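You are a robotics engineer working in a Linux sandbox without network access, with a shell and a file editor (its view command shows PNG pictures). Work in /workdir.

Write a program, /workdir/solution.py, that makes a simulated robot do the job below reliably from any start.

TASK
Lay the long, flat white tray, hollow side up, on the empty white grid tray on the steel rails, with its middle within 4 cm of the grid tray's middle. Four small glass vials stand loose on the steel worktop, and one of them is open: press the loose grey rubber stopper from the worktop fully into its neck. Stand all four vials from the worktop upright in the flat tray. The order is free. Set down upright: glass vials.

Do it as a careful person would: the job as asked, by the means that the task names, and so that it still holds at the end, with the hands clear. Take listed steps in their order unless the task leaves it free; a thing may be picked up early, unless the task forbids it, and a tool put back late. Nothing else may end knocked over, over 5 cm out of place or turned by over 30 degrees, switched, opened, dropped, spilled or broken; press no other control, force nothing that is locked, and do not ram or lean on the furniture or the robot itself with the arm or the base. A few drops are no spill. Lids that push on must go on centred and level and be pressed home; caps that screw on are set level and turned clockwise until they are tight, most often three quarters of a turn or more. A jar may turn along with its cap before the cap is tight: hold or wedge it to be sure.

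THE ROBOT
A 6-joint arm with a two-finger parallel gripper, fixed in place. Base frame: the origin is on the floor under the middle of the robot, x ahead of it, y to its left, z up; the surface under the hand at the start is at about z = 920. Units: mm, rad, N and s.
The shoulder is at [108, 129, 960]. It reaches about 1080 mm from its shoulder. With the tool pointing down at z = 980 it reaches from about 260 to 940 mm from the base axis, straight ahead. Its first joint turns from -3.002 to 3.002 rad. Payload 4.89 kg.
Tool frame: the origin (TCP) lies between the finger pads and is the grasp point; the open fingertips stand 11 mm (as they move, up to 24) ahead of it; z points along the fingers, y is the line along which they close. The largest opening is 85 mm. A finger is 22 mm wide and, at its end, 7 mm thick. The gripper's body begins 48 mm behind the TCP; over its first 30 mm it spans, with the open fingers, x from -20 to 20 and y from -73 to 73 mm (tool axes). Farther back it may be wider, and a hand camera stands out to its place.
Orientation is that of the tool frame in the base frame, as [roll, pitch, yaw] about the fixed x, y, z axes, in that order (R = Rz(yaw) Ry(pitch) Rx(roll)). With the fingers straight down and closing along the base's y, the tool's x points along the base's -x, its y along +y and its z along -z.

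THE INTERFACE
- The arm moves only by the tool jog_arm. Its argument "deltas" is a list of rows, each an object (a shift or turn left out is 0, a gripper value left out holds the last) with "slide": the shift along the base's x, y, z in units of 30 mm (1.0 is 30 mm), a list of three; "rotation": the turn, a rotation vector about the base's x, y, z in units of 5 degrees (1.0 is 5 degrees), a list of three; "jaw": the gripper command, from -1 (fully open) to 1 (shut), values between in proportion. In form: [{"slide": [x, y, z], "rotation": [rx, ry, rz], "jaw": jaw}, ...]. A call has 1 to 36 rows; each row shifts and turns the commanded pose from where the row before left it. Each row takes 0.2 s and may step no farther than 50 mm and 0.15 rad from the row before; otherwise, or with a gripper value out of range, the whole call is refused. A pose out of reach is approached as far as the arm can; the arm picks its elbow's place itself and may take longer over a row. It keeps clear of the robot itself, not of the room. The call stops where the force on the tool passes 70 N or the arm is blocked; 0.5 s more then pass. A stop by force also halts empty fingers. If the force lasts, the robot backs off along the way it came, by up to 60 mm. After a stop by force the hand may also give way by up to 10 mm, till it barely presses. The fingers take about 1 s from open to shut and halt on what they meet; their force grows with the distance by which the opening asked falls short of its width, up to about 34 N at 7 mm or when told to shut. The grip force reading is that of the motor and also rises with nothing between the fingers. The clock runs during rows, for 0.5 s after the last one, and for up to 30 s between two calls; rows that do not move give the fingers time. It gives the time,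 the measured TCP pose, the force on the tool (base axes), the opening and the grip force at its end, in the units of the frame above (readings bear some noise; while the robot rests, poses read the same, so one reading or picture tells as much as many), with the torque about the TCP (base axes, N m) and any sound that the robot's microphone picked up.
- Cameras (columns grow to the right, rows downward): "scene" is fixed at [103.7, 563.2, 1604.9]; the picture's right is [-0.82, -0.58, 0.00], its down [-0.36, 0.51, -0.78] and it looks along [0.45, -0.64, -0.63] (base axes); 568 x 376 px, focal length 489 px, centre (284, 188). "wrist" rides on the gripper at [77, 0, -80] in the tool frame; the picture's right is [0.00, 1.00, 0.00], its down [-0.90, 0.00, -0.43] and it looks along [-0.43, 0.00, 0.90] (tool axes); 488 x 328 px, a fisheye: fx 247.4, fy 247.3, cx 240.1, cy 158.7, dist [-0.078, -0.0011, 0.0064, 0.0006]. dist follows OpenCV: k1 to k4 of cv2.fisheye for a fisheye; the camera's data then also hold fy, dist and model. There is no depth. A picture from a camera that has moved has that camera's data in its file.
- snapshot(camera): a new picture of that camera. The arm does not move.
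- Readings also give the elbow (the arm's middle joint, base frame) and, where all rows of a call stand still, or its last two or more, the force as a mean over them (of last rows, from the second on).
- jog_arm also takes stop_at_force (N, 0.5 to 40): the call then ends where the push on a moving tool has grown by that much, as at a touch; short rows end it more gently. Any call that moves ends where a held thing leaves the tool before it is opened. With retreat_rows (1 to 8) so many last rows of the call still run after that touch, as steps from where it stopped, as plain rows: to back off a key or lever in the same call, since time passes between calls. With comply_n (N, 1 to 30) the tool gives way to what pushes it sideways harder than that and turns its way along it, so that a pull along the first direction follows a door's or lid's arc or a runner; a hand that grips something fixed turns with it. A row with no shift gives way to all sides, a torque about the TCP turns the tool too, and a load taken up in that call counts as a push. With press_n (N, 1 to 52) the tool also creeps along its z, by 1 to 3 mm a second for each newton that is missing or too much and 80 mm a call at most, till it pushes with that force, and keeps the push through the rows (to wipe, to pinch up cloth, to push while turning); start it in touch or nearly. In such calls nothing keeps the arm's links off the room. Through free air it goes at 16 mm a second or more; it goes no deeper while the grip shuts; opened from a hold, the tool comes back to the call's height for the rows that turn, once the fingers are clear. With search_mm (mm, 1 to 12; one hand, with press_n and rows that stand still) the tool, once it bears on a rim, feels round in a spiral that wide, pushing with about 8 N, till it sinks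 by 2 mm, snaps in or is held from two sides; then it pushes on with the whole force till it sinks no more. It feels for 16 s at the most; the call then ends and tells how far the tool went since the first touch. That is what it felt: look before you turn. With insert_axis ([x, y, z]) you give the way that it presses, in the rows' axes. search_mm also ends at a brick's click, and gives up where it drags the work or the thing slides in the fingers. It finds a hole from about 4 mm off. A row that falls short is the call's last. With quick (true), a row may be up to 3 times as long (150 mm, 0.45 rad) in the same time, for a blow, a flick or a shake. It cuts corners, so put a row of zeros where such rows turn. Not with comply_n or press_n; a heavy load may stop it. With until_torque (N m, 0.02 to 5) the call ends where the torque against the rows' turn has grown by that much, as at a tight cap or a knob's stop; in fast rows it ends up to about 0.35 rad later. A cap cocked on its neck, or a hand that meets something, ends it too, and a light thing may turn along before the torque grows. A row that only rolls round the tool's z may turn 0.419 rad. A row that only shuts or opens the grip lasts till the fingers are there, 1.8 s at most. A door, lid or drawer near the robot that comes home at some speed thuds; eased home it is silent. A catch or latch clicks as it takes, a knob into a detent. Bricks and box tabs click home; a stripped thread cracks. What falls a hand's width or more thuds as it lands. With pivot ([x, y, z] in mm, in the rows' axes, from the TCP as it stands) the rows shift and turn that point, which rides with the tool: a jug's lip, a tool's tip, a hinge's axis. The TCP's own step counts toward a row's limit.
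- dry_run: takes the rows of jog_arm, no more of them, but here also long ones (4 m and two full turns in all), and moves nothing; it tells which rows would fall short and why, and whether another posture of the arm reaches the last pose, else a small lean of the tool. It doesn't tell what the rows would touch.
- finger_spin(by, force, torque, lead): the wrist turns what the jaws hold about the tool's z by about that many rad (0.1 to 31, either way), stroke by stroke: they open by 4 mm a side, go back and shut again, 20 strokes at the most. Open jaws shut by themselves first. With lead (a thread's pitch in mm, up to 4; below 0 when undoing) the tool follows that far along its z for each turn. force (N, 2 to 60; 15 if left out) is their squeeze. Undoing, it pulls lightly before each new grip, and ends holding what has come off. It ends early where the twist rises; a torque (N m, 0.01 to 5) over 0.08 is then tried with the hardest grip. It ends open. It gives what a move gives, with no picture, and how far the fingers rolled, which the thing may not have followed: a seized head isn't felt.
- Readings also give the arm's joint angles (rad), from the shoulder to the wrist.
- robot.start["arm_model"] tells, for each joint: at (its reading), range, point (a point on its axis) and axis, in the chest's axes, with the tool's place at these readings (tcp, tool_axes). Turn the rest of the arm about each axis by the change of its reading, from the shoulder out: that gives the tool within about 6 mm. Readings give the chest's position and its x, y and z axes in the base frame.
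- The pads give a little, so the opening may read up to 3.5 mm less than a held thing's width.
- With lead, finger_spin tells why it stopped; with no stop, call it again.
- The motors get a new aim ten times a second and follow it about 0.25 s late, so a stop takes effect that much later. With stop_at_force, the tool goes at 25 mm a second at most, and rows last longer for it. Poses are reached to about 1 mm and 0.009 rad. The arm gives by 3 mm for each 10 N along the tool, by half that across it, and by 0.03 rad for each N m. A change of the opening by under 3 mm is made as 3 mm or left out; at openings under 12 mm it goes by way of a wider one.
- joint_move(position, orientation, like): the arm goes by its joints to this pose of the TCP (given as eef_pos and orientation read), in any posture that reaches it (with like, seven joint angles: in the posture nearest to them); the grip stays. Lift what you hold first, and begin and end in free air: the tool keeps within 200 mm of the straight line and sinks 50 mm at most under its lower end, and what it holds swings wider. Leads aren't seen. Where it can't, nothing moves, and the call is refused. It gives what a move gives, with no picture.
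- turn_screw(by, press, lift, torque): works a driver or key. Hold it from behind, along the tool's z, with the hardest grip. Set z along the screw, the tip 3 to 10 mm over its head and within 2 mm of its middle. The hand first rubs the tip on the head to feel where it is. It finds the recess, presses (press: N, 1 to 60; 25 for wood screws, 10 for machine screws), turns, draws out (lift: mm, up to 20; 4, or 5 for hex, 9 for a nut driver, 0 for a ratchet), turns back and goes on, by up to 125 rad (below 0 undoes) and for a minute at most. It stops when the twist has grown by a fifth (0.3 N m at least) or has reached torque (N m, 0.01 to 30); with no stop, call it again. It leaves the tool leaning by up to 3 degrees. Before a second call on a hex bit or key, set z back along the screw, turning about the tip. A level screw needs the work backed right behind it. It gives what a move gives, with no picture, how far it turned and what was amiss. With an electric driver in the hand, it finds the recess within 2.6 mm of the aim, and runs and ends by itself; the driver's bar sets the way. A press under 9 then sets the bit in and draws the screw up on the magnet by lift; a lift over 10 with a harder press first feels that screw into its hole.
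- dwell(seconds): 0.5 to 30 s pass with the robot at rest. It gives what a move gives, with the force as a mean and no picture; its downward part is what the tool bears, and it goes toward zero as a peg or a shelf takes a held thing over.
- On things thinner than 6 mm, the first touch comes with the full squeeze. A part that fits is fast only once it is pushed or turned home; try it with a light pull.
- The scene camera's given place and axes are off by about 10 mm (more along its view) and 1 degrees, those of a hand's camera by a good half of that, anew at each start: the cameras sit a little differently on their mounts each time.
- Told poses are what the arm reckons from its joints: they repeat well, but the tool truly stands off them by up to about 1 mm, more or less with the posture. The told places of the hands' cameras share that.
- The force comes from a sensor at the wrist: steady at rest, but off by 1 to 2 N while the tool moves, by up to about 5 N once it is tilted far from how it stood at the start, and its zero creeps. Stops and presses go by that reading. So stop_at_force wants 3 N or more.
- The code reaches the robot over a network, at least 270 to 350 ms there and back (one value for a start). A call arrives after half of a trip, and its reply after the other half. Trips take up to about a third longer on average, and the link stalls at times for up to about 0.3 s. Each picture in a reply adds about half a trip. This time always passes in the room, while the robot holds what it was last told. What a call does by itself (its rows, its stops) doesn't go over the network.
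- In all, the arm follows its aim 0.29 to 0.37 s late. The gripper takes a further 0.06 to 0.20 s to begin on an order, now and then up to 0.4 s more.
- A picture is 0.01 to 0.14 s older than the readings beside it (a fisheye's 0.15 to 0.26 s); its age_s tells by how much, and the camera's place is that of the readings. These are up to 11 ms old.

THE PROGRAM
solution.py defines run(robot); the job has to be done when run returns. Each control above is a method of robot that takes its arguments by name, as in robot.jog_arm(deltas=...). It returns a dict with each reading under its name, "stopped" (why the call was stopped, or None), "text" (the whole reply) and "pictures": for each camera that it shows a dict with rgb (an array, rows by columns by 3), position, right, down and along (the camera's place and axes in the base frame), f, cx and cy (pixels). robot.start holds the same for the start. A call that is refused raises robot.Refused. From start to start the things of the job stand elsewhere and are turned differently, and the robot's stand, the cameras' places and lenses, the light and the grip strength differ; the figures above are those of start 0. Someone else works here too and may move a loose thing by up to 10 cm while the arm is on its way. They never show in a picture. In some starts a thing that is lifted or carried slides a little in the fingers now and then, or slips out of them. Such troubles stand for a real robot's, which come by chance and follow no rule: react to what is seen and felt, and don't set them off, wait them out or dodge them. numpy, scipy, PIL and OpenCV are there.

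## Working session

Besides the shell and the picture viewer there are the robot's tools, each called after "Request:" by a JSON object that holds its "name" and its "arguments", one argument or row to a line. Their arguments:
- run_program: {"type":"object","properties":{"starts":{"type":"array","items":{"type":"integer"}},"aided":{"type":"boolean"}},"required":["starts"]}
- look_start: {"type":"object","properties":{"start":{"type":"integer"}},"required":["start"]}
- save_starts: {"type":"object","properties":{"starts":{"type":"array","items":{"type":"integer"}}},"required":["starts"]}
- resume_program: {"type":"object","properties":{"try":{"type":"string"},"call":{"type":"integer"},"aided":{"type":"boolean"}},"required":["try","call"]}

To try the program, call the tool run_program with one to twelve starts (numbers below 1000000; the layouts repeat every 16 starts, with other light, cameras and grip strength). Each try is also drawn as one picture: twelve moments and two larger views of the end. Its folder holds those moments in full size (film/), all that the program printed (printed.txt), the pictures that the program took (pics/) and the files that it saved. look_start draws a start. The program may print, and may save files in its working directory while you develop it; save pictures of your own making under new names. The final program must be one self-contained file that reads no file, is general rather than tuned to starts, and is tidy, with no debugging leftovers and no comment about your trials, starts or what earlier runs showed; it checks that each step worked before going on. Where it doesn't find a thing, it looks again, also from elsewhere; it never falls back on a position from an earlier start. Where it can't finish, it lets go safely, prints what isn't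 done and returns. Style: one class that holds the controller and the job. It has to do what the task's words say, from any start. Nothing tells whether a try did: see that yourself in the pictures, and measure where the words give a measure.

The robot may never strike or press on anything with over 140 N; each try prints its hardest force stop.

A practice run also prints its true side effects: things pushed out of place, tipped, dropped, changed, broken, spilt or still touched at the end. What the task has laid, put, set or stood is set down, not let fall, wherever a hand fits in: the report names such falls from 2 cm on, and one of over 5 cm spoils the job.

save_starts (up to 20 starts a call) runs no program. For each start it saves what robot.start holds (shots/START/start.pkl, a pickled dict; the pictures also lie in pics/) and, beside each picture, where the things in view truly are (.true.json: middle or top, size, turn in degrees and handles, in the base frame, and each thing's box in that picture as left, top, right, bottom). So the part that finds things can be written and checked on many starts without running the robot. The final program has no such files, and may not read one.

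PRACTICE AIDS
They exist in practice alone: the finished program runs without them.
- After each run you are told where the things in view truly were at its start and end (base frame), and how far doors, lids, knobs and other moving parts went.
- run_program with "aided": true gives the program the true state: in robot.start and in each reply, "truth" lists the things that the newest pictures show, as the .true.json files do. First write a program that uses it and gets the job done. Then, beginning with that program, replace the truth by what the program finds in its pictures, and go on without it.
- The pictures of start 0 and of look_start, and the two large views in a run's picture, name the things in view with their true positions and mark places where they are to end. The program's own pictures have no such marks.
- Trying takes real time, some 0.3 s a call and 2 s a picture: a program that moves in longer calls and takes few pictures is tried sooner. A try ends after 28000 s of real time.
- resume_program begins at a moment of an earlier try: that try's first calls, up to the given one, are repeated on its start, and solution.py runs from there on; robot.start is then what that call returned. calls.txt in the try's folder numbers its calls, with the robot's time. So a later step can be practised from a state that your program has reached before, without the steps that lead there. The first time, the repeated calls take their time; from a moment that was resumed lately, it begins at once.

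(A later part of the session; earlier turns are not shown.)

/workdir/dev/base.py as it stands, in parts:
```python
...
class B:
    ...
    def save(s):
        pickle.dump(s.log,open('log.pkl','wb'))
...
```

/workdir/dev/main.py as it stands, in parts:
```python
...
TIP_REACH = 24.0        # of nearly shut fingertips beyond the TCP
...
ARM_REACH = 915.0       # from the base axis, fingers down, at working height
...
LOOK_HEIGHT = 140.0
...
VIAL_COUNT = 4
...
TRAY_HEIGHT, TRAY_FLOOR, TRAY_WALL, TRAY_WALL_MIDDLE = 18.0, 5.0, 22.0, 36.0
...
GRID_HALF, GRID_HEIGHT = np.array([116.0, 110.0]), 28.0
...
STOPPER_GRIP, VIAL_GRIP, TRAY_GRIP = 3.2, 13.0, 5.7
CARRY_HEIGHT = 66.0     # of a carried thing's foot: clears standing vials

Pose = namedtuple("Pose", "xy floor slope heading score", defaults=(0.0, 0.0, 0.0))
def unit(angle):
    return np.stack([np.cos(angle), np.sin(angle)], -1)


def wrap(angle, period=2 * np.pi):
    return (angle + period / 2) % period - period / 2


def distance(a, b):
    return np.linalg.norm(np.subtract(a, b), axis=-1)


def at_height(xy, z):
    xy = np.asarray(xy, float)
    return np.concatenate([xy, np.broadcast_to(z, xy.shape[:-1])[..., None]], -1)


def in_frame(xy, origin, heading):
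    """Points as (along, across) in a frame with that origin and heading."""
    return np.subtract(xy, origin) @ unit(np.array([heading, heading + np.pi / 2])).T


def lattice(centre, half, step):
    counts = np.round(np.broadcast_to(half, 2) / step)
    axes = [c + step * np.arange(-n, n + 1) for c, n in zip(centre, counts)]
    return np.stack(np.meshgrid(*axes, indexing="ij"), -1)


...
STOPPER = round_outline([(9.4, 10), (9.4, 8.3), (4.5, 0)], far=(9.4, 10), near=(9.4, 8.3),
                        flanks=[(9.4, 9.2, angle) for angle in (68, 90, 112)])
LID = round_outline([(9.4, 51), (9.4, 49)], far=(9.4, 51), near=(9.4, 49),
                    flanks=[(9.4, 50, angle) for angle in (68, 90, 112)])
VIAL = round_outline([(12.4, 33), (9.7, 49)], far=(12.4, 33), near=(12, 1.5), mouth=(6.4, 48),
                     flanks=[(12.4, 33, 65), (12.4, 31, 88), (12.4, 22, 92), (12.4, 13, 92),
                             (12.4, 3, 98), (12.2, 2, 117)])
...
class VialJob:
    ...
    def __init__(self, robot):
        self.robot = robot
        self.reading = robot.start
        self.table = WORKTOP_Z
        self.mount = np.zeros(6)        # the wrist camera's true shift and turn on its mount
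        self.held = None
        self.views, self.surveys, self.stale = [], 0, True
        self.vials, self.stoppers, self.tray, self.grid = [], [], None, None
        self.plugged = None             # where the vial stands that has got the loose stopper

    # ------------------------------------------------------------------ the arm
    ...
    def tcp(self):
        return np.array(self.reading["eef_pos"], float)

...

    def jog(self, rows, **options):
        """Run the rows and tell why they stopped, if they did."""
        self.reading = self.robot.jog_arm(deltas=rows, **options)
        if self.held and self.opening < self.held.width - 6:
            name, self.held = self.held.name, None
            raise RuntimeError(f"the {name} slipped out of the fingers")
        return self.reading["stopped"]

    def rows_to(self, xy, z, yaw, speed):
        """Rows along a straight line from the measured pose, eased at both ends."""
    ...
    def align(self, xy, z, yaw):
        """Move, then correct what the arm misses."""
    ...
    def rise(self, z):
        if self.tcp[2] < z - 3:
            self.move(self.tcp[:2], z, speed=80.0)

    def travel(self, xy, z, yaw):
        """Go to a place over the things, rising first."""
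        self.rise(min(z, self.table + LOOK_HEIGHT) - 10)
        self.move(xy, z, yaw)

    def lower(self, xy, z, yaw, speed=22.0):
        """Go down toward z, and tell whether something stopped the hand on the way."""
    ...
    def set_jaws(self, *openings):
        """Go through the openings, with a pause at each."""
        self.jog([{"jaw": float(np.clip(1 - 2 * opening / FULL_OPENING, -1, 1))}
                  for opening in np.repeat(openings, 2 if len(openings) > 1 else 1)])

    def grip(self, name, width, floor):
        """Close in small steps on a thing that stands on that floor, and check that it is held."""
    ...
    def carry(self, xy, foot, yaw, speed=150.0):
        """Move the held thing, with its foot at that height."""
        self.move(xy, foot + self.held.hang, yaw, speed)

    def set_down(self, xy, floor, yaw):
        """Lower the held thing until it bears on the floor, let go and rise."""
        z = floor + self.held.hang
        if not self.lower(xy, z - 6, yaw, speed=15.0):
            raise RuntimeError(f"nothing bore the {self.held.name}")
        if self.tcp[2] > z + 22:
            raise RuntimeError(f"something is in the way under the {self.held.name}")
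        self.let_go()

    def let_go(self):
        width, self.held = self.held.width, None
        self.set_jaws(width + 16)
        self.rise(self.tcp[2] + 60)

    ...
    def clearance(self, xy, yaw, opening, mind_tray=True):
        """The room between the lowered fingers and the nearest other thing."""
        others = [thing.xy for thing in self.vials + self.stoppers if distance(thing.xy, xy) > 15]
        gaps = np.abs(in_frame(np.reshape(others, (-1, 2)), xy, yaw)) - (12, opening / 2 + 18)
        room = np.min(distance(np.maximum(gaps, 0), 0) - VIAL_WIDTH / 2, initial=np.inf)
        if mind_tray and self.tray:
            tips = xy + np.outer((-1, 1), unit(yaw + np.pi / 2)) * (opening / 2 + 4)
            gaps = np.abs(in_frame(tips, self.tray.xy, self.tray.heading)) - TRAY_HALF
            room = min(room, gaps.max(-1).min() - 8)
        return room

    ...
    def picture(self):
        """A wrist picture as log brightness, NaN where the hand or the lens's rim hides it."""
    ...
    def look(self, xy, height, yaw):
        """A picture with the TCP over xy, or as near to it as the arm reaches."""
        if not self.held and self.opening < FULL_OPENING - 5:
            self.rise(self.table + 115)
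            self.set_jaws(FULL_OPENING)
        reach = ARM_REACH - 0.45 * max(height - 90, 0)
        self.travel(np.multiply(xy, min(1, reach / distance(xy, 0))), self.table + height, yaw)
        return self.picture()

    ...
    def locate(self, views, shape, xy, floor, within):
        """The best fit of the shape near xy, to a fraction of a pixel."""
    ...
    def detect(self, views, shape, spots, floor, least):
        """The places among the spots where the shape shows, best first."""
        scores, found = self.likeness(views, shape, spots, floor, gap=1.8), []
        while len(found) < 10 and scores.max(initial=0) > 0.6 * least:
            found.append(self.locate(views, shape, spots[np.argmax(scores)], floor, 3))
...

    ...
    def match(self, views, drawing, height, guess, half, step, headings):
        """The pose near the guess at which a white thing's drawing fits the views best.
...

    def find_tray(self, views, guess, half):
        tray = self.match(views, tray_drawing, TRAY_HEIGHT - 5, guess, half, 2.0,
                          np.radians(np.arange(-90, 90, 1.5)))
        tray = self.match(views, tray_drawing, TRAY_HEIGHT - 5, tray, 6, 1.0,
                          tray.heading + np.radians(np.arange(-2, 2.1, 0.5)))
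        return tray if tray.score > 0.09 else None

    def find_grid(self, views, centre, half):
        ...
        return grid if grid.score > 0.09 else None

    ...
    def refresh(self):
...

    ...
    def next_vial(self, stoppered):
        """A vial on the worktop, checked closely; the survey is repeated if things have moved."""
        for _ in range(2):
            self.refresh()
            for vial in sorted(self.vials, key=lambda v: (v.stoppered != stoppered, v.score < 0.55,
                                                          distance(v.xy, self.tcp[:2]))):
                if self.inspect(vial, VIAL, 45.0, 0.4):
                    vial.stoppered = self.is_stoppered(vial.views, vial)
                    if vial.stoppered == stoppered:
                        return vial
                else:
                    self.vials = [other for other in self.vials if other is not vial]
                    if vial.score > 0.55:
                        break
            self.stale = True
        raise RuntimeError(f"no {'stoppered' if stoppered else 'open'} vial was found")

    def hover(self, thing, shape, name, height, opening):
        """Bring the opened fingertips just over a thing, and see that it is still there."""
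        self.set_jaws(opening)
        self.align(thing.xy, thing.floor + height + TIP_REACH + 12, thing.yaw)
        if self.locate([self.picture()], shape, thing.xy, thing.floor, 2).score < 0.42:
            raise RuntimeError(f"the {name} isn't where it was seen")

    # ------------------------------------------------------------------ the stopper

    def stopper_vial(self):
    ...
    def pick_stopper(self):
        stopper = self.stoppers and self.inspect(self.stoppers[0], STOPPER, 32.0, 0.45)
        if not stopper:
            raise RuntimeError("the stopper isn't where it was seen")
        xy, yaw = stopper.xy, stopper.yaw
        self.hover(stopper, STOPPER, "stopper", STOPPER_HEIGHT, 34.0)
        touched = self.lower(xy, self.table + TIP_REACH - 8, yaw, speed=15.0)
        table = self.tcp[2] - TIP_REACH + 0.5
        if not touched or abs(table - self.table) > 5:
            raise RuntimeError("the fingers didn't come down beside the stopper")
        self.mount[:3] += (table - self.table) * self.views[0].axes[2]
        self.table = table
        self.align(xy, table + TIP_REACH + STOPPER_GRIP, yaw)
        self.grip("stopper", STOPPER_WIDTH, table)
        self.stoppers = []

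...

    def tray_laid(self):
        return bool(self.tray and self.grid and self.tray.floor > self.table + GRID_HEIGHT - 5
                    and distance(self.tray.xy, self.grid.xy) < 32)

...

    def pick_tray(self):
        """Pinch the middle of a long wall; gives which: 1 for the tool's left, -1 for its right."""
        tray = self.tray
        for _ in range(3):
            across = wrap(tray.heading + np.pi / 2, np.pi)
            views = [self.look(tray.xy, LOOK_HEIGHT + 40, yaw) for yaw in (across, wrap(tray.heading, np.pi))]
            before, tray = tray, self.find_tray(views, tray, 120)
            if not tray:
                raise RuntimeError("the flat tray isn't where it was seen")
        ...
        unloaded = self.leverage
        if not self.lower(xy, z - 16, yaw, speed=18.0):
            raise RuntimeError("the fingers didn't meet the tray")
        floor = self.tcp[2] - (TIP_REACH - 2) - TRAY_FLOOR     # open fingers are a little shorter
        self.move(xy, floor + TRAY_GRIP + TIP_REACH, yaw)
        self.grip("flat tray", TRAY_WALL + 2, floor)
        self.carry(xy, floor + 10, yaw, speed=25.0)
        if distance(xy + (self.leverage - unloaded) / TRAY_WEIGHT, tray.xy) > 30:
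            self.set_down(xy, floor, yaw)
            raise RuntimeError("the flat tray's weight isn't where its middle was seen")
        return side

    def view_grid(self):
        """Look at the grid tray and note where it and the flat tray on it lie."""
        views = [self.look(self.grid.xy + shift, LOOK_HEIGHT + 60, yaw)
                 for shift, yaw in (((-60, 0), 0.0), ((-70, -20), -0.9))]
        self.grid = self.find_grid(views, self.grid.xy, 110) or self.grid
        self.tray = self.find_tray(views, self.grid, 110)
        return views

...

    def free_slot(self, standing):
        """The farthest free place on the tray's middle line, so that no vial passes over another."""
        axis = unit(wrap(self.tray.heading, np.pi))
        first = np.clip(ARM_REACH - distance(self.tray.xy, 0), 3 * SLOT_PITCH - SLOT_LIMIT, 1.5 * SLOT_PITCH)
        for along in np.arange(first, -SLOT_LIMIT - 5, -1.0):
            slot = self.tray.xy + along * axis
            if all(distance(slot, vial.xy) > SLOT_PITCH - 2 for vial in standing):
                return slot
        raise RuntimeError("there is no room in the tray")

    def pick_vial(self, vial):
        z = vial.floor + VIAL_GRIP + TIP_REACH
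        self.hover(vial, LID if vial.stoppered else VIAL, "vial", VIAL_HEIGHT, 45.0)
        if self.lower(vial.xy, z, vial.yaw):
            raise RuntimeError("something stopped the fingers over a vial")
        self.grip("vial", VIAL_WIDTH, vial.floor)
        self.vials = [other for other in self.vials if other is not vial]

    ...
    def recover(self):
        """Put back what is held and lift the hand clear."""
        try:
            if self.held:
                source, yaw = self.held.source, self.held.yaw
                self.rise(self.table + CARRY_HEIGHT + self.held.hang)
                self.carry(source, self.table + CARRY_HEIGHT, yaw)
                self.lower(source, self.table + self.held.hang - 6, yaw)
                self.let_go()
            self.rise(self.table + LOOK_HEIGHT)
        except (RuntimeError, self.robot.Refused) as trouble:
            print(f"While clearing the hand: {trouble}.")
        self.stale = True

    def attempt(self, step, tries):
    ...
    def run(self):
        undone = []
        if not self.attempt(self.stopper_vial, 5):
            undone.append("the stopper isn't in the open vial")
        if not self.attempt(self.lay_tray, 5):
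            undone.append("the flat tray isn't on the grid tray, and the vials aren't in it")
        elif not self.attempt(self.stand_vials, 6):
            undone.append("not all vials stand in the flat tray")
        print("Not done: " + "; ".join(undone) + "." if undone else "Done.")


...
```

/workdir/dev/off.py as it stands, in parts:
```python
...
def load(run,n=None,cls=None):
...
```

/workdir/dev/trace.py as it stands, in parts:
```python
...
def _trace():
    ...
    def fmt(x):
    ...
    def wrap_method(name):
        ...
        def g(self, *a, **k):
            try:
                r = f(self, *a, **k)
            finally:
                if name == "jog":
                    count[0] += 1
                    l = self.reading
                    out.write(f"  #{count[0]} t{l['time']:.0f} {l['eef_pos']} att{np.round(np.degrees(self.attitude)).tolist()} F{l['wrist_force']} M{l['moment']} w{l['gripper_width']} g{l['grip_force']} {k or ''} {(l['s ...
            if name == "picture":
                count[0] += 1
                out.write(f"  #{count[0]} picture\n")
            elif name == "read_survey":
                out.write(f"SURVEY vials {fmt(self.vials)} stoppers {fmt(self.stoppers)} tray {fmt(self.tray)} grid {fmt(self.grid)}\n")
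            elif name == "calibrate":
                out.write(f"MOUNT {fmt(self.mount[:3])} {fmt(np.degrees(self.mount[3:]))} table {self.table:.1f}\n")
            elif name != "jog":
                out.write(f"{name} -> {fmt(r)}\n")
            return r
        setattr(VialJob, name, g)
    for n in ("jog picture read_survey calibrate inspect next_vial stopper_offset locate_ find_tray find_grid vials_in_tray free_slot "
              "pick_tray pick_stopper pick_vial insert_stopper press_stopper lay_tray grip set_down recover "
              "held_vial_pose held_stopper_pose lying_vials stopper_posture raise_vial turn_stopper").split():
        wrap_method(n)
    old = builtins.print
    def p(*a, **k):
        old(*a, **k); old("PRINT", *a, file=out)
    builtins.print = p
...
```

View /workdir/runs/018_start44/film.png

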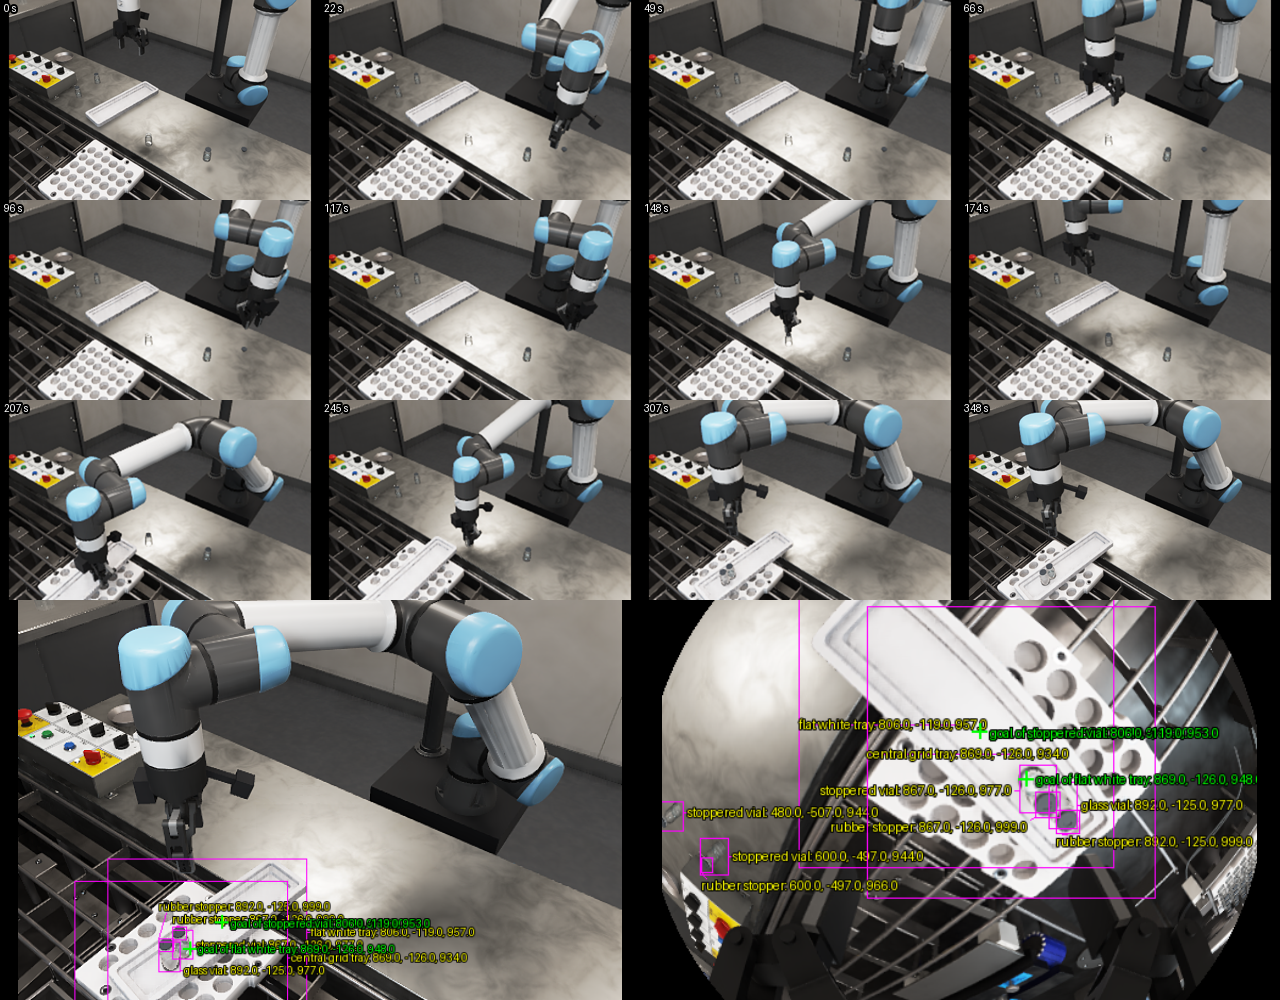

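```bash
cd /workdir && grep -n 'pick_vial' runs/018_start44/trace.txt; awk '/pick_vial/{c++} c==2' runs/018_start44/trace.txt | head -30 | cut -c1-220; cat runs/018_start44/printed.txt | tail -20; ls runs/018_start44/pics | tail -30
```

```text
164:pick_vial -> None
193:pick_vial -> None
pick_vial -> None
  #141 t287 [579.8, 113.1, 1022.1] att[20.0, 0.0, -0.0] F[0.1, 0.0, -0.6] M[-0.01, 0.03, 0.0] w22.0 g21.8   
  #142 t291 [868.3, -126.8, 1022.2] att[-0.0, -0.0, -0.0] F[-0.1, 0.4, -0.3] M[-0.06, 0.01, 0.01] w22.0 g22.1   
  #143 t295 [868.5, -125.5, 989.9] att[-0.0, 0.0, -0.0] F[0.1, 0.2, 0.8] M[0.01, 0.02, 0.01] w22.0 g22.3 {'stop_at_force': 4.0} stopped in row 14: the force on the tool changed by as much as was asked; the commanded po 
  #144 t297 [868.5, -125.5, 989.9] att[0.0, 0.0, -0.0] F[0.2, 0.3, 0.4] M[-0.03, 0.02, 0.0] w22.0 g22.3 {'stop_at_force': 4.0} stopped in row 4: the force on the tool changed by as much as was asked; the commanded pos 
  #145 t298 [868.5, -125.5, 990.0] att[0.0, 0.0, -0.0] F[0.4, 0.0, -0.5] M[0.01, 0.07, 0.0] w41.0 g0.0   
  #146 t300 [868.5, -125.0, 1049.1] att[0.0, 0.0, 0.0] F[0.0, 0.0, -0.5] M[0.02, 0.01, -0.01] w41.0 g0.0   
set_down -> None
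  #147 t302 [868.4, -125.0, 1049.1] att[0.0, 0.0, 0.0] F[0.3, -0.1, -0.4] M[0.03, 0.05, -0.01] w85.3 g0.0   
  #148 t304 [808.6, -126.3, 1119.9] att[-0.0, 0.0, 0.0] F[0.5, -0.2, -0.6] M[0.05, 0.09, -0.01] w85.3 g0.0   
  #149 picture
  #150 t307 [797.8, -145.4, 1120.3] att[-51.0, -0.0, 0.0] F[0.6, 0.4, -0.4] M[-0.04, 0.1, 0.01] w85.3 g0.0   
  #151 picture
find_grid -> {xy=[870.0, -126.0] floor=947.60 slope=0.00 heading=0.00 score=0.20}
find_tray -> {xy=[807.0, -119.0] floor=947.60 slope=0.00 heading=-0.14 score=0.30}
PRINT Trouble: the flat tray isn't in the middle of the grid tray.
recover -> None
  #152 t312 [809.8, -125.9, 1119.2] att[-0.0, 0.0, 0.0] F[0.7, -0.4, -0.1] M[0.06, 0.11, 0.01] w85.3 g0.0   
  #153 picture
  #154 t315 [799.7, -146.9, 1120.7] att[-51.0, -0.0, 0.0] F[0.2, 0.3, -0.6] M[-0.03, 0.06, 0.01] w85.3 g0.0   
  #155 picture
find_grid -> {xy=[870.0, -126.0] floor=947.60 slope=0.00 heading=0.00 score=0.21}
find_tray -> {xy=[807.0, -119.0] floor=947.60 slope=0.00 heading=-0.14 score=0.32}
PRINT Trouble: the flat tray isn't in the middle of the grid tray.
recover -> None
  #156 t320 [810.7, -125.2, 1117.8] att[-0.0, 0.0, -0.0] F[-0.1, -0.3, -0.4] M[0.05, 0.01, 0.02] w85.3 g0.0   
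  #157 picture
  #158 t323 [800.1, -146.5, 1120.5] att[-52.0, 0.0, 0.0] F[0.1, -0.2, -0.5] M[0.03, 0.02, 0.0] w85.3 g0.1   
  #159 picture
find_grid -> {xy=[870.0, -126.0] floor=947.60 slope=0.00 heading=0.00 score=0.21}
Trouble: the flat tray isn't in the middle of the grid tray.
Trouble: the flat tray isn't in the middle of the grid tray.
Trouble: the flat tray isn't in the middle of the grid tray.
Trouble: the flat tray isn't in the middle of the grid tray.
Trouble: the flat tray isn't in the middle of the grid tray.
Trouble: the flat tray isn't in the middle of the grid tray.
Not done: not all vials stand in the flat tray.
163_wrist.json
163_wrist.png
165_wrist.json
165_wrist.png
169_wrist.json
169_wrist.png
181_wrist.json
181_wrist.png
184_wrist.json
184_wrist.png
186_wrist.json
186_wrist.png
188_wrist.json
188_wrist.png
190_wrist.json
190_wrist.png
192_wrist.json
192_wrist.png
195_wrist.json
195_wrist.png
197_wrist.json
197_wrist.png
199_wrist.json
199_wrist.png
201_wrist.json
201_wrist.png
204_wrist.json
204_wrist.png
206_wrist.json
206_wrist.png
```

```bash
cd /workdir && cat dev/mont.py; cat dev/pics.py; python3 - <<'E'
from PIL import Image
import glob
a=Image.open('start0/pics/000_scene.png').convert('RGB')
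fs=sorted(glob.glob('runs/018_start45/pics/*wrist.png'))[-2:]
W=Image.new('RGB',(1136+0,752+328),'black')
W.paste(a.resize((1136,752)),(0,0))
for i,f in enumerate(fs): W.paste(Image.open(f).convert('RGB'),(i*500,752))
W.save('/tmp/m.png')
E
```

```text
import sys,pickle,cv2,numpy as np
def mont(ims,cols,out,scale=1):
    ims=[cv2.resize(i,None,fx=scale,fy=scale,interpolation=cv2.INTER_CUBIC) if scale!=1 else i for i in ims]
    h=max(i.shape[0] for i in ims); w=max(i.shape[1] for i in ims)
    ims=[np.pad(i if i.ndim==3 else np.dstack([i]*3),((0,h-i.shape[0]),(0,w-i.shape[1]),(0,0))) for i in ims]
    while len(ims)%cols: ims.append(np.zeros_like(ims[0]))
    cv2.imwrite(out,np.vstack([np.hstack(ims[k:k+cols]) for k in range(0,len(ims),cols)]))
if __name__=='__main__':
    L=pickle.load(open(sys.argv[1],'rb'))
    mont([np.ascontiguousarray(l['pic']['rgb'][:,:,::-1]) for l in L],3,'/tmp/m.png')
import glob,json,cv2,numpy as np,re
def pics(run):
    """list of (call number, lens dict) for the snapshots of a run"""
    fs=sorted(glob.glob(f'{run}/pics/*_wrist.png'),key=lambda f:int(re.findall(r'(\d+)_wrist',f)[0]))[1:]
    calls=[int(l.split()[0]) for l in open(f'{run}/calls.txt') if 'snapshot' in l]
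    out={}
    for c,f in zip(calls,fs):
        l=json.load(open(f[:-3]+'json')); l['rgb']=cv2.imread(f)[:,:,::-1].copy(); l['file']=f
        for k in ('position','right','down','along'): l[k]=np.array(l[k])
        out[c]=l
    assert len(calls)==len(fs),(len(calls),len(fs))
    return out
```

View /tmp/m.png

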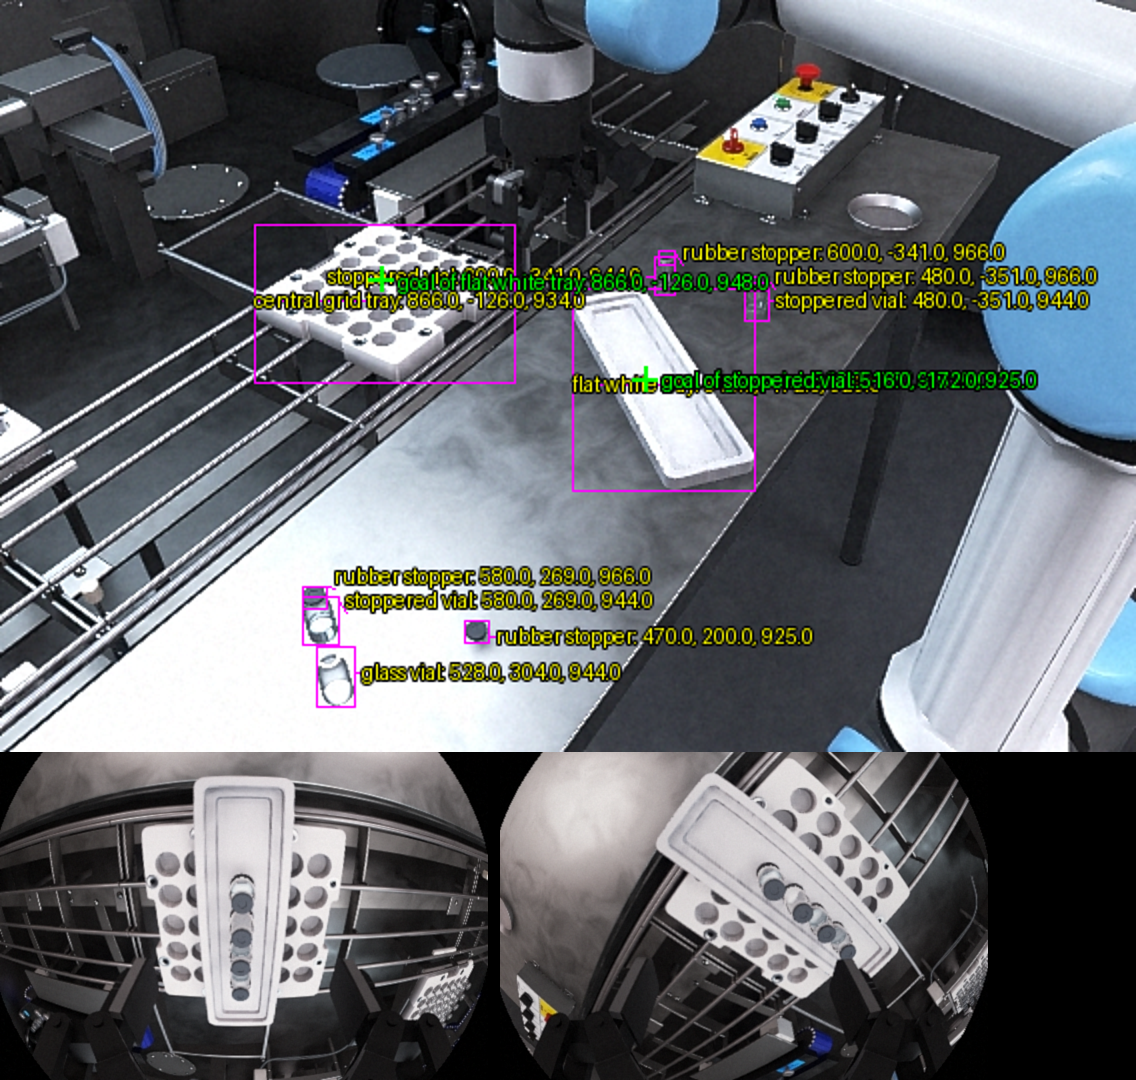

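```bash
cd /workdir && python3 - <<'E'
import glob,re,numpy as np
R=[]
for f in glob.glob('runs/01[5-8]*/trace.txt'):
    for l in open(f):
        m=re.match(r'  #\d+ t\d+ (\[.*?\]) att',l)
        if m:
            p=eval(m[1]); R.append((np.hypot(p[0],p[1]),p[2],p[0],p[1],'short' in l or 'reach' in l,f))
for lo in range(960,1180,20):
    S=[r for r in R if lo<=r[1]<lo+20]
    if S: print(lo, [ (round(r[0]),round(r[1]),round(r[3]),r[4]) for r in sorted(S)[-3:]])
print(sum(r[4] for r in R))
E
python3 - <<'E'
import pickle,glob
f=sorted(glob.glob('/workdir/shots/*/start.pkl'))
for g in f[:20]:
    s=pickle.load(open(g,'rb')); print(g, s['arm_model']['joints'][1]['point'] if 'joints' in s['arm_model'] else list(s['arm_model'])[:8], s.get('chest position') or s.get('chest_position'))
print(s['arm_model'])
E
```

```text
960 [(915, 978, -40, False), (915, 977, -138, False), (916, 977, -138, False)]
980 [(921, 989, -173, False), (921, 989, -173, False), (921, 989, -173, False)]
1000 [(872, 1016, -90, False), (915, 1014, -138, False), (916, 1016, -40, False)]
1020 [(916, 1022, -126, False), (918, 1022, -77, False), (921, 1022, -173, False)]
1040 [(918, 1048, -174, False), (919, 1043, -174, False), (919, 1043, -174, False)]
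1060 [(843, 1060, 433, False), (843, 1061, 433, False), (843, 1060, 433, False)]
1080 [(835, 1100, -96, False), (835, 1100, -96, False), (835, 1100, -96, False)]
1100 [(866, 1119, -175, False), (866, 1119, -174, False), (866, 1119, -195, False)]
1120 [(866, 1120, -175, False), (866, 1120, -174, False), (866, 1120, -174, False)]
1140 [(864, 1150, -195, False), (865, 1149, -195, False), (865, 1149, -194, False)]
0
/workdir/shots/0/start.pkl ['at', 'range', 'point', 'axis', 'slides', 'tcp', 'tool_axes'] [-0.1, 0.1, 960.1]
/workdir/shots/1/start.pkl ['at', 'range', 'point', 'axis', 'slides', 'tcp', 'tool_axes'] [-0.1, -0.0, 960.0]
/workdir/shots/10/start.pkl ['at', 'range', 'point', 'axis', 'slides', 'tcp', 'tool_axes'] [0.1, -0.0, 960.1]
/workdir/shots/11/start.pkl ['at', 'range', 'point', 'axis', 'slides', 'tcp', 'tool_axes'] [0.1, 0.0, 959.9]
/workdir/shots/12/start.pkl ['at', 'range', 'point', 'axis', 'slides', 'tcp', 'tool_axes'] [-0.1, -0.0, 960.0]
/workdir/shots/13/start.pkl ['at', 'range', 'point', 'axis', 'slides', 'tcp', 'tool_axes'] [0.0, -0.0, 960.0]
/workdir/shots/14/start.pkl ['at', 'range', 'point', 'axis', 'slides', 'tcp', 'tool_axes'] [-0.1, -0.1, 960.0]
/workdir/shots/15/start.pkl ['at', 'range', 'point', 'axis', 'slides', 'tcp', 'tool_axes'] [0.1, -0.0, 960.0]
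/workdir/shots/2/start.pkl ['at', 'range', 'point', 'axis', 'slides', 'tcp', 'tool_axes'] [0.1, 0.0, 960.0]
/workdir/shots/3/start.pkl ['at', 'range', 'point', 'axis', 'slides', 'tcp', 'tool_axes'] [-0.2, -0.1, 960.0]
/workdir/shots/4/start.pkl ['at', 'range', 'point', 'axis', 'slides', 'tcp', 'tool_axes'] [0.0, -0.0, 960.2]
/workdir/shots/5/start.pkl ['at', 'range', 'point', 'axis', 'slides', 'tcp', 'tool_axes'] [0.1, -0.1, 959.9]
/workdir/shots/6/start.pkl ['at', 'range', 'point', 'axis', 'slides', 'tcp', 'tool_axes'] [-0.2, -0.1, 960.0]
/workdir/shots/7/start.pkl ['at', 'range', 'point', 'axis', 'slides', 'tcp', 'tool_axes'] [0.2, 0.3, 959.9]
/workdir/shots/8/start.pkl ['at', 'range', 'point', 'axis', 'slides', 'tcp', 'tool_axes'] [0.0, -0.1, 959.9]
/workdir/shots/9/start.pkl ['at', 'range', 'point', 'axis', 'slides', 'tcp', 'tool_axes'] [0.0, -0.0, 959.9]
{'at': [0.11118, -0.0103, 0.0, 1.49592, 1.48545, 1.57097, 0.11135], 'range': [[-2.96706, 2.96706], [-1.65806, 1.95477], [0.0, 0.0], [0.03491, 2.86234], [-1.15192, 4.76475], [-2.96706, 2.96706], [-3.05433, 3.05433]], 'point': [[60.0, 0.0, 0.0], [44.7, 137.1, 0.0], [44.7, 137.1, 0.0], [54.9, 6.5, 425.0], [443.0, 49.8, 458.3], [429.0, 176.0, 458.3], [528.3, 187.1, 358.3]], 'axis': [[0.0, 0.0, 1.0], [-0.1109, 0.9938, 0.0], [0.0, 0.0, 0.0], [-0.1109, 0.9938, 0.0], [0.1109, -0.9938, 0.0], [-0.9938, -0.1109, 0.0002], [-0.0002, -0.0002, -1.0]], 'slides': [False, False, False, False, False, False, False], 'tcp': [528.3, 187.0, 216.2], 'tool_axes': [[-1.0, 0.0002, 0.0002], [0.0002, 1.0, -0.0002], [-0.0002, -0.0002, -1.0]]}
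```

```bash
cd /workdir && cp dev/main.py dev/main_v3.py && python3 - <<'E'
s=open('dev/main.py').read()
def rep(a,b,n=1):
    global s
    assert s.count(a)==n,(a,s.count(a))
    s=s.replace(a,b)

rep('''CARRY_HEIGHT = 66.0     # of a carried thing's foot: clears standing vials
''','''
# Heights of a carried thing's foot that clear the vials on the worktop, and those in the tray.
CARRY_LOW, CARRY_HIGH = 66.0, 92.0
''')
rep('''        self.plugged = None             # where the vial stands that has got the loose stopper
''','''        self.standing = []              # the vials in the flat tray
        self.plugged = None             # where the vial stands that has got the loose stopper
''')
rep('''    def jog(self, rows, **options):
''','''    def within_reach(self, xy, z):
        """The place nearest to xy where the arm can hold the fingers down at that height."""
        reach = ARM_REACH - 0.45 * max(z - self.table - 96, 0)
        return np.multiply(xy, min(1, reach / distance(xy, 0)))

    def jog(self, rows, **options):
''')
rep('''    def set_down(self, xy, floor, yaw):
        """Lower the held thing until it bears on the floor, let go and rise."""
''','''    def touch_down(self, xy, floor, yaw, sag):
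        """Lower the held thing until it bears on the floor; it may have sagged in the fingers."""
''')
rep('''        if self.tcp[2] > z + 22:
            raise RuntimeError(f"something is in the way under the {self.held.name}")
        self.let_go()
''','''        if self.tcp[2] > z + sag:
            raise RuntimeError(f"something is in the way under the {self.held.name}")
''')
rep('''        others = [thing.xy for thing in self.vials + self.stoppers if distance(thing.xy, xy) > 15]
''','''        others = [thing.xy for thing in self.vials + self.stoppers + self.standing
                  if distance(thing.xy, xy) > 15]
''')
rep('''        reach = ARM_REACH - 0.45 * max(height - 90, 0)
        self.travel(np.multiply(xy, min(1, reach / distance(xy, 0))), self.table + height, yaw)
''','''        self.travel(self.within_reach(xy, self.table + height), self.table + height, yaw)
''')
rep('''    def find_tray(self, views, guess, half):''','''    def find_tray(self, views, guess, half, least=0.09):''')
rep('''        return tray if tray.score > 0.09 else None''','''        return tray if tray.score > least else None''')
rep('''    def hover(self, thing, shape, name, height, opening):''','''    def hover(self, thing, shapes, name, height, opening):''')
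rep('''        if self.locate([self.picture()], shape, thing.xy, thing.floor, 2).score < 0.42:
''','''        views = [self.picture()]
        if all(self.locate(views, shape, thing.xy, thing.floor, 2).score < 0.42 for shape in shapes):
''')
rep('''self.hover(stopper, STOPPER, "stopper"''','''self.hover(stopper, [STOPPER], "stopper"''')

a=s.index('    def tray_laid(self):'); b=s.index('    def pick_tray(self):')
s=s[:a]+'''    def tray_on_grid(self):
        return bool(self.tray and self.grid and self.tray.floor > self.grid.floor - 5
                    and (np.abs(self.tray.xy - self.grid.xy) < GRID_HALF).all())

    def tray_laid(self):
        return self.tray_on_grid() and distance(self.tray.xy, self.grid.xy) < 32

    def tray_goal(self):
        return self.within_reach(self.grid.xy, self.grid.floor)

    def lay_tray(self):
        self.refresh()
        if not self.tray or not self.grid:
            raise RuntimeError(f"the {'grid tray' if self.tray else 'flat tray'} wasn't found")
        if not self.tray_on_grid():
            side, yaw = self.pick_tray(), self.grid.heading
            xy = self.tray_goal() + side * TRAY_WALL_MIDDLE * unit(yaw + np.pi / 2)
            self.carry(self.tcp[:2], self.table + CARRY_LOW, None, speed=50.0)
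            self.carry(xy, self.table + CARRY_LOW, yaw, speed=120.0)
            self.carry(xy, self.grid.floor + 18, yaw, speed=50.0)
            self.touch_down(xy, self.grid.floor, yaw, sag=22.0)
            self.let_go()
        self.check_tray()

'''+s[b:]
rep('''            self.set_down(xy, floor, yaw)
            raise RuntimeError("the flat tray's weight''','''            self.touch_down(xy, floor, yaw, sag=22.0)
            self.let_go()
            raise RuntimeError("the flat tray's weight''')

a=s.index('    def view_grid(self):'); b=s.index('    def free_slot(self, standing):')
s=s[:a]+'''    def check_tray(self):
        """See that the flat tray lies in the grid tray's middle; slide it there if it doesn't."""
        self.view_grid()
        if not self.tray_laid():
            self.slide_tray()
            self.view_grid()
        if not self.tray_laid():
            raise RuntimeError("the flat tray isn't in the middle of the grid tray")

    def view_grid(self):
        """Note where the grid tray and the flat tray lie, and where stoppers top standing vials."""
        views = [self.look(self.grid.xy + shift, LOOK_HEIGHT + 60, yaw)
                 for shift, yaw in (((0, 30), 1.4), ((-40, 0), 0.0), ((0, -30), -1.4))]
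        self.grid = self.find_grid(views, self.grid.xy, 110) or self.grid
        self.tray = self.find_tray(views, self.grid, 130)
        if not self.tray_on_grid():
            raise RuntimeError("the flat tray isn't on the grid tray")
        spots = lattice(self.tray.xy, 140, 2.0)
        well = (np.abs(in_frame(spots, self.tray.xy, self.tray.heading)) < (128, 16)).all(-1)
        self.standing = self.detect(views, LID, spots[well], self.tray.floor + TRAY_FLOOR, 0.45)

    def slide_tray(self):
        """Pinch a long wall where no vial stands, and ease the flat tray along the grid tray."""
        tray, shift = self.tray, self.tray_goal() - self.tray.xy
        yaw, z = wrap(tray.heading, np.pi), tray.floor + TRAY_FLOOR + 3 + TIP_REACH
        walls = [tray.xy + along * unit(yaw) + side * TRAY_WALL_MIDDLE * unit(yaw + np.pi / 2)
                 for along in sorted(range(-115, 116, 5), key=abs) for side in (1, -1)]
        free = [xy for xy in walls if max(distance(xy, 0), distance(xy + shift, 0)) < ARM_REACH
                and self.clearance(xy, yaw, 40.0, mind_tray=False) > 11]
        if not free:
            raise RuntimeError("the flat tray's walls are out of reach")
        xy, over = free[0], self.table + CARRY_HIGH + TIP_REACH
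        self.set_jaws(40.0)
        self.align(self.within_reach(xy, over), over, yaw)
        if self.lower(xy, z + 20, yaw) or self.lower(xy, z, yaw):
            raise RuntimeError("something stopped the fingers over the flat tray")
        self.grip("flat tray", TRAY_WALL + 2, tray.floor)
        for to in (at_height(xy, z + 2), at_height(xy + shift, z + 2), at_height(xy + shift, z)):
            if self.jog(self.rows_to(to[:2], to[2], yaw, 22.0), stop_at_force=15.0):
                break
        self.let_go()

    # ------------------------------------------------------------------ the vials

    def fill_tray(self):
        self.lay_tray()
        while (count := len(self.standing)) < VIAL_COUNT:
            slot = self.free_slot()
            self.pick_vial(self.next_vial(stoppered=True))
            self.stand_vial(slot)
            self.check_tray()
            if len(self.standing) <= count:
                raise RuntimeError("a vial isn't standing in the tray")

'''+s[b:]
rep('''    def free_slot(self, standing):
        """The farthest free place on the tray's middle line, so that no vial passes over another."""
''','''    def free_slot(self):
        """The farthest free place on the tray's middle line, so that vials seldom pass over others."""
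''')
rep('''for vial in standing):''','''for vial in self.standing):''')
rep('''self.hover(vial, LID if vial.stoppered else VIAL, "vial"''','''self.hover(vial, [LID, VIAL], "vial"''')
rep('''        self.vials = [other for other in self.vials if other is not vial]

    # ------------------------------------------------------------------ the job
''','''        self.vials = [other for other in self.vials if other is not vial]

    def stand_vial(self, slot):
        """Set the held vial down, and let go once a picture shows the tray's well round it."""
        foot, yaw = self.table + CARRY_HIGH, wrap(self.tray.heading, np.pi)
        self.carry(self.tcp[:2], foot, None, speed=60.0)
        self.carry(self.within_reach(slot, foot + self.held.hang), foot, yaw)
        self.touch_down(slot, self.tray.floor + TRAY_FLOOR, yaw, sag=11.0)
        tray = self.find_tray([self.picture()], self.tray, 110, least=0.0)
        if not tray or abs(in_frame(slot, tray.xy, tray.heading)[1]) > 10:
            raise RuntimeError("the flat tray's well isn't under the vial")
        self.let_go()

    # ------------------------------------------------------------------ the job
''')
rep('''                self.rise(self.table + CARRY_HEIGHT + self.held.hang)
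                self.carry(source, self.table + CARRY_HEIGHT, yaw)
''','''                self.rise(self.table + CARRY_HIGH + self.held.hang)
                self.carry(source, self.table + CARRY_HIGH, yaw)
''')
rep('''        if not self.attempt(self.lay_tray, 5):
            undone.append("the flat tray isn't on the grid tray, and the vials aren't in it")
        elif not self.attempt(self.stand_vials, 6):
            undone.append("not all vials stand in the flat tray")
''','''        self.attempt(self.fill_tray, 9)
        if not self.tray_laid():
            undone.append("the flat tray isn't in the middle of the grid tray")
        if len(self.standing) < VIAL_COUNT:
            undone.append("not all vials stand in the flat tray")
''')
open('dev/main.py','w').write(s)

t=open('dev/trace.py').read()
t=t.replace('vials_in_tray free_slot','view_grid slide_tray stand_vial free_slot').replace('grip set_down recover','grip touch_down recover')
t=t.replace('''            elif name == "calibrate":''','''            elif name == "view_grid":
                out.write(f"STANDING {fmt(self.standing)}\\n")
            elif name == "calibrate":''')
open('dev/trace.py','w').write(t)
E
grep -n 'CARRY_HEIGHT\|set_down\|vials_in_tray' dev/main.py; python3 -m pyflakes dev/main.py; cat dev/main.py dev/trace.py > solution.py; python3 -c "import solution"; python3 --version
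```

```text
Python 3.13.15
python3.13: No module named pyflakes
```

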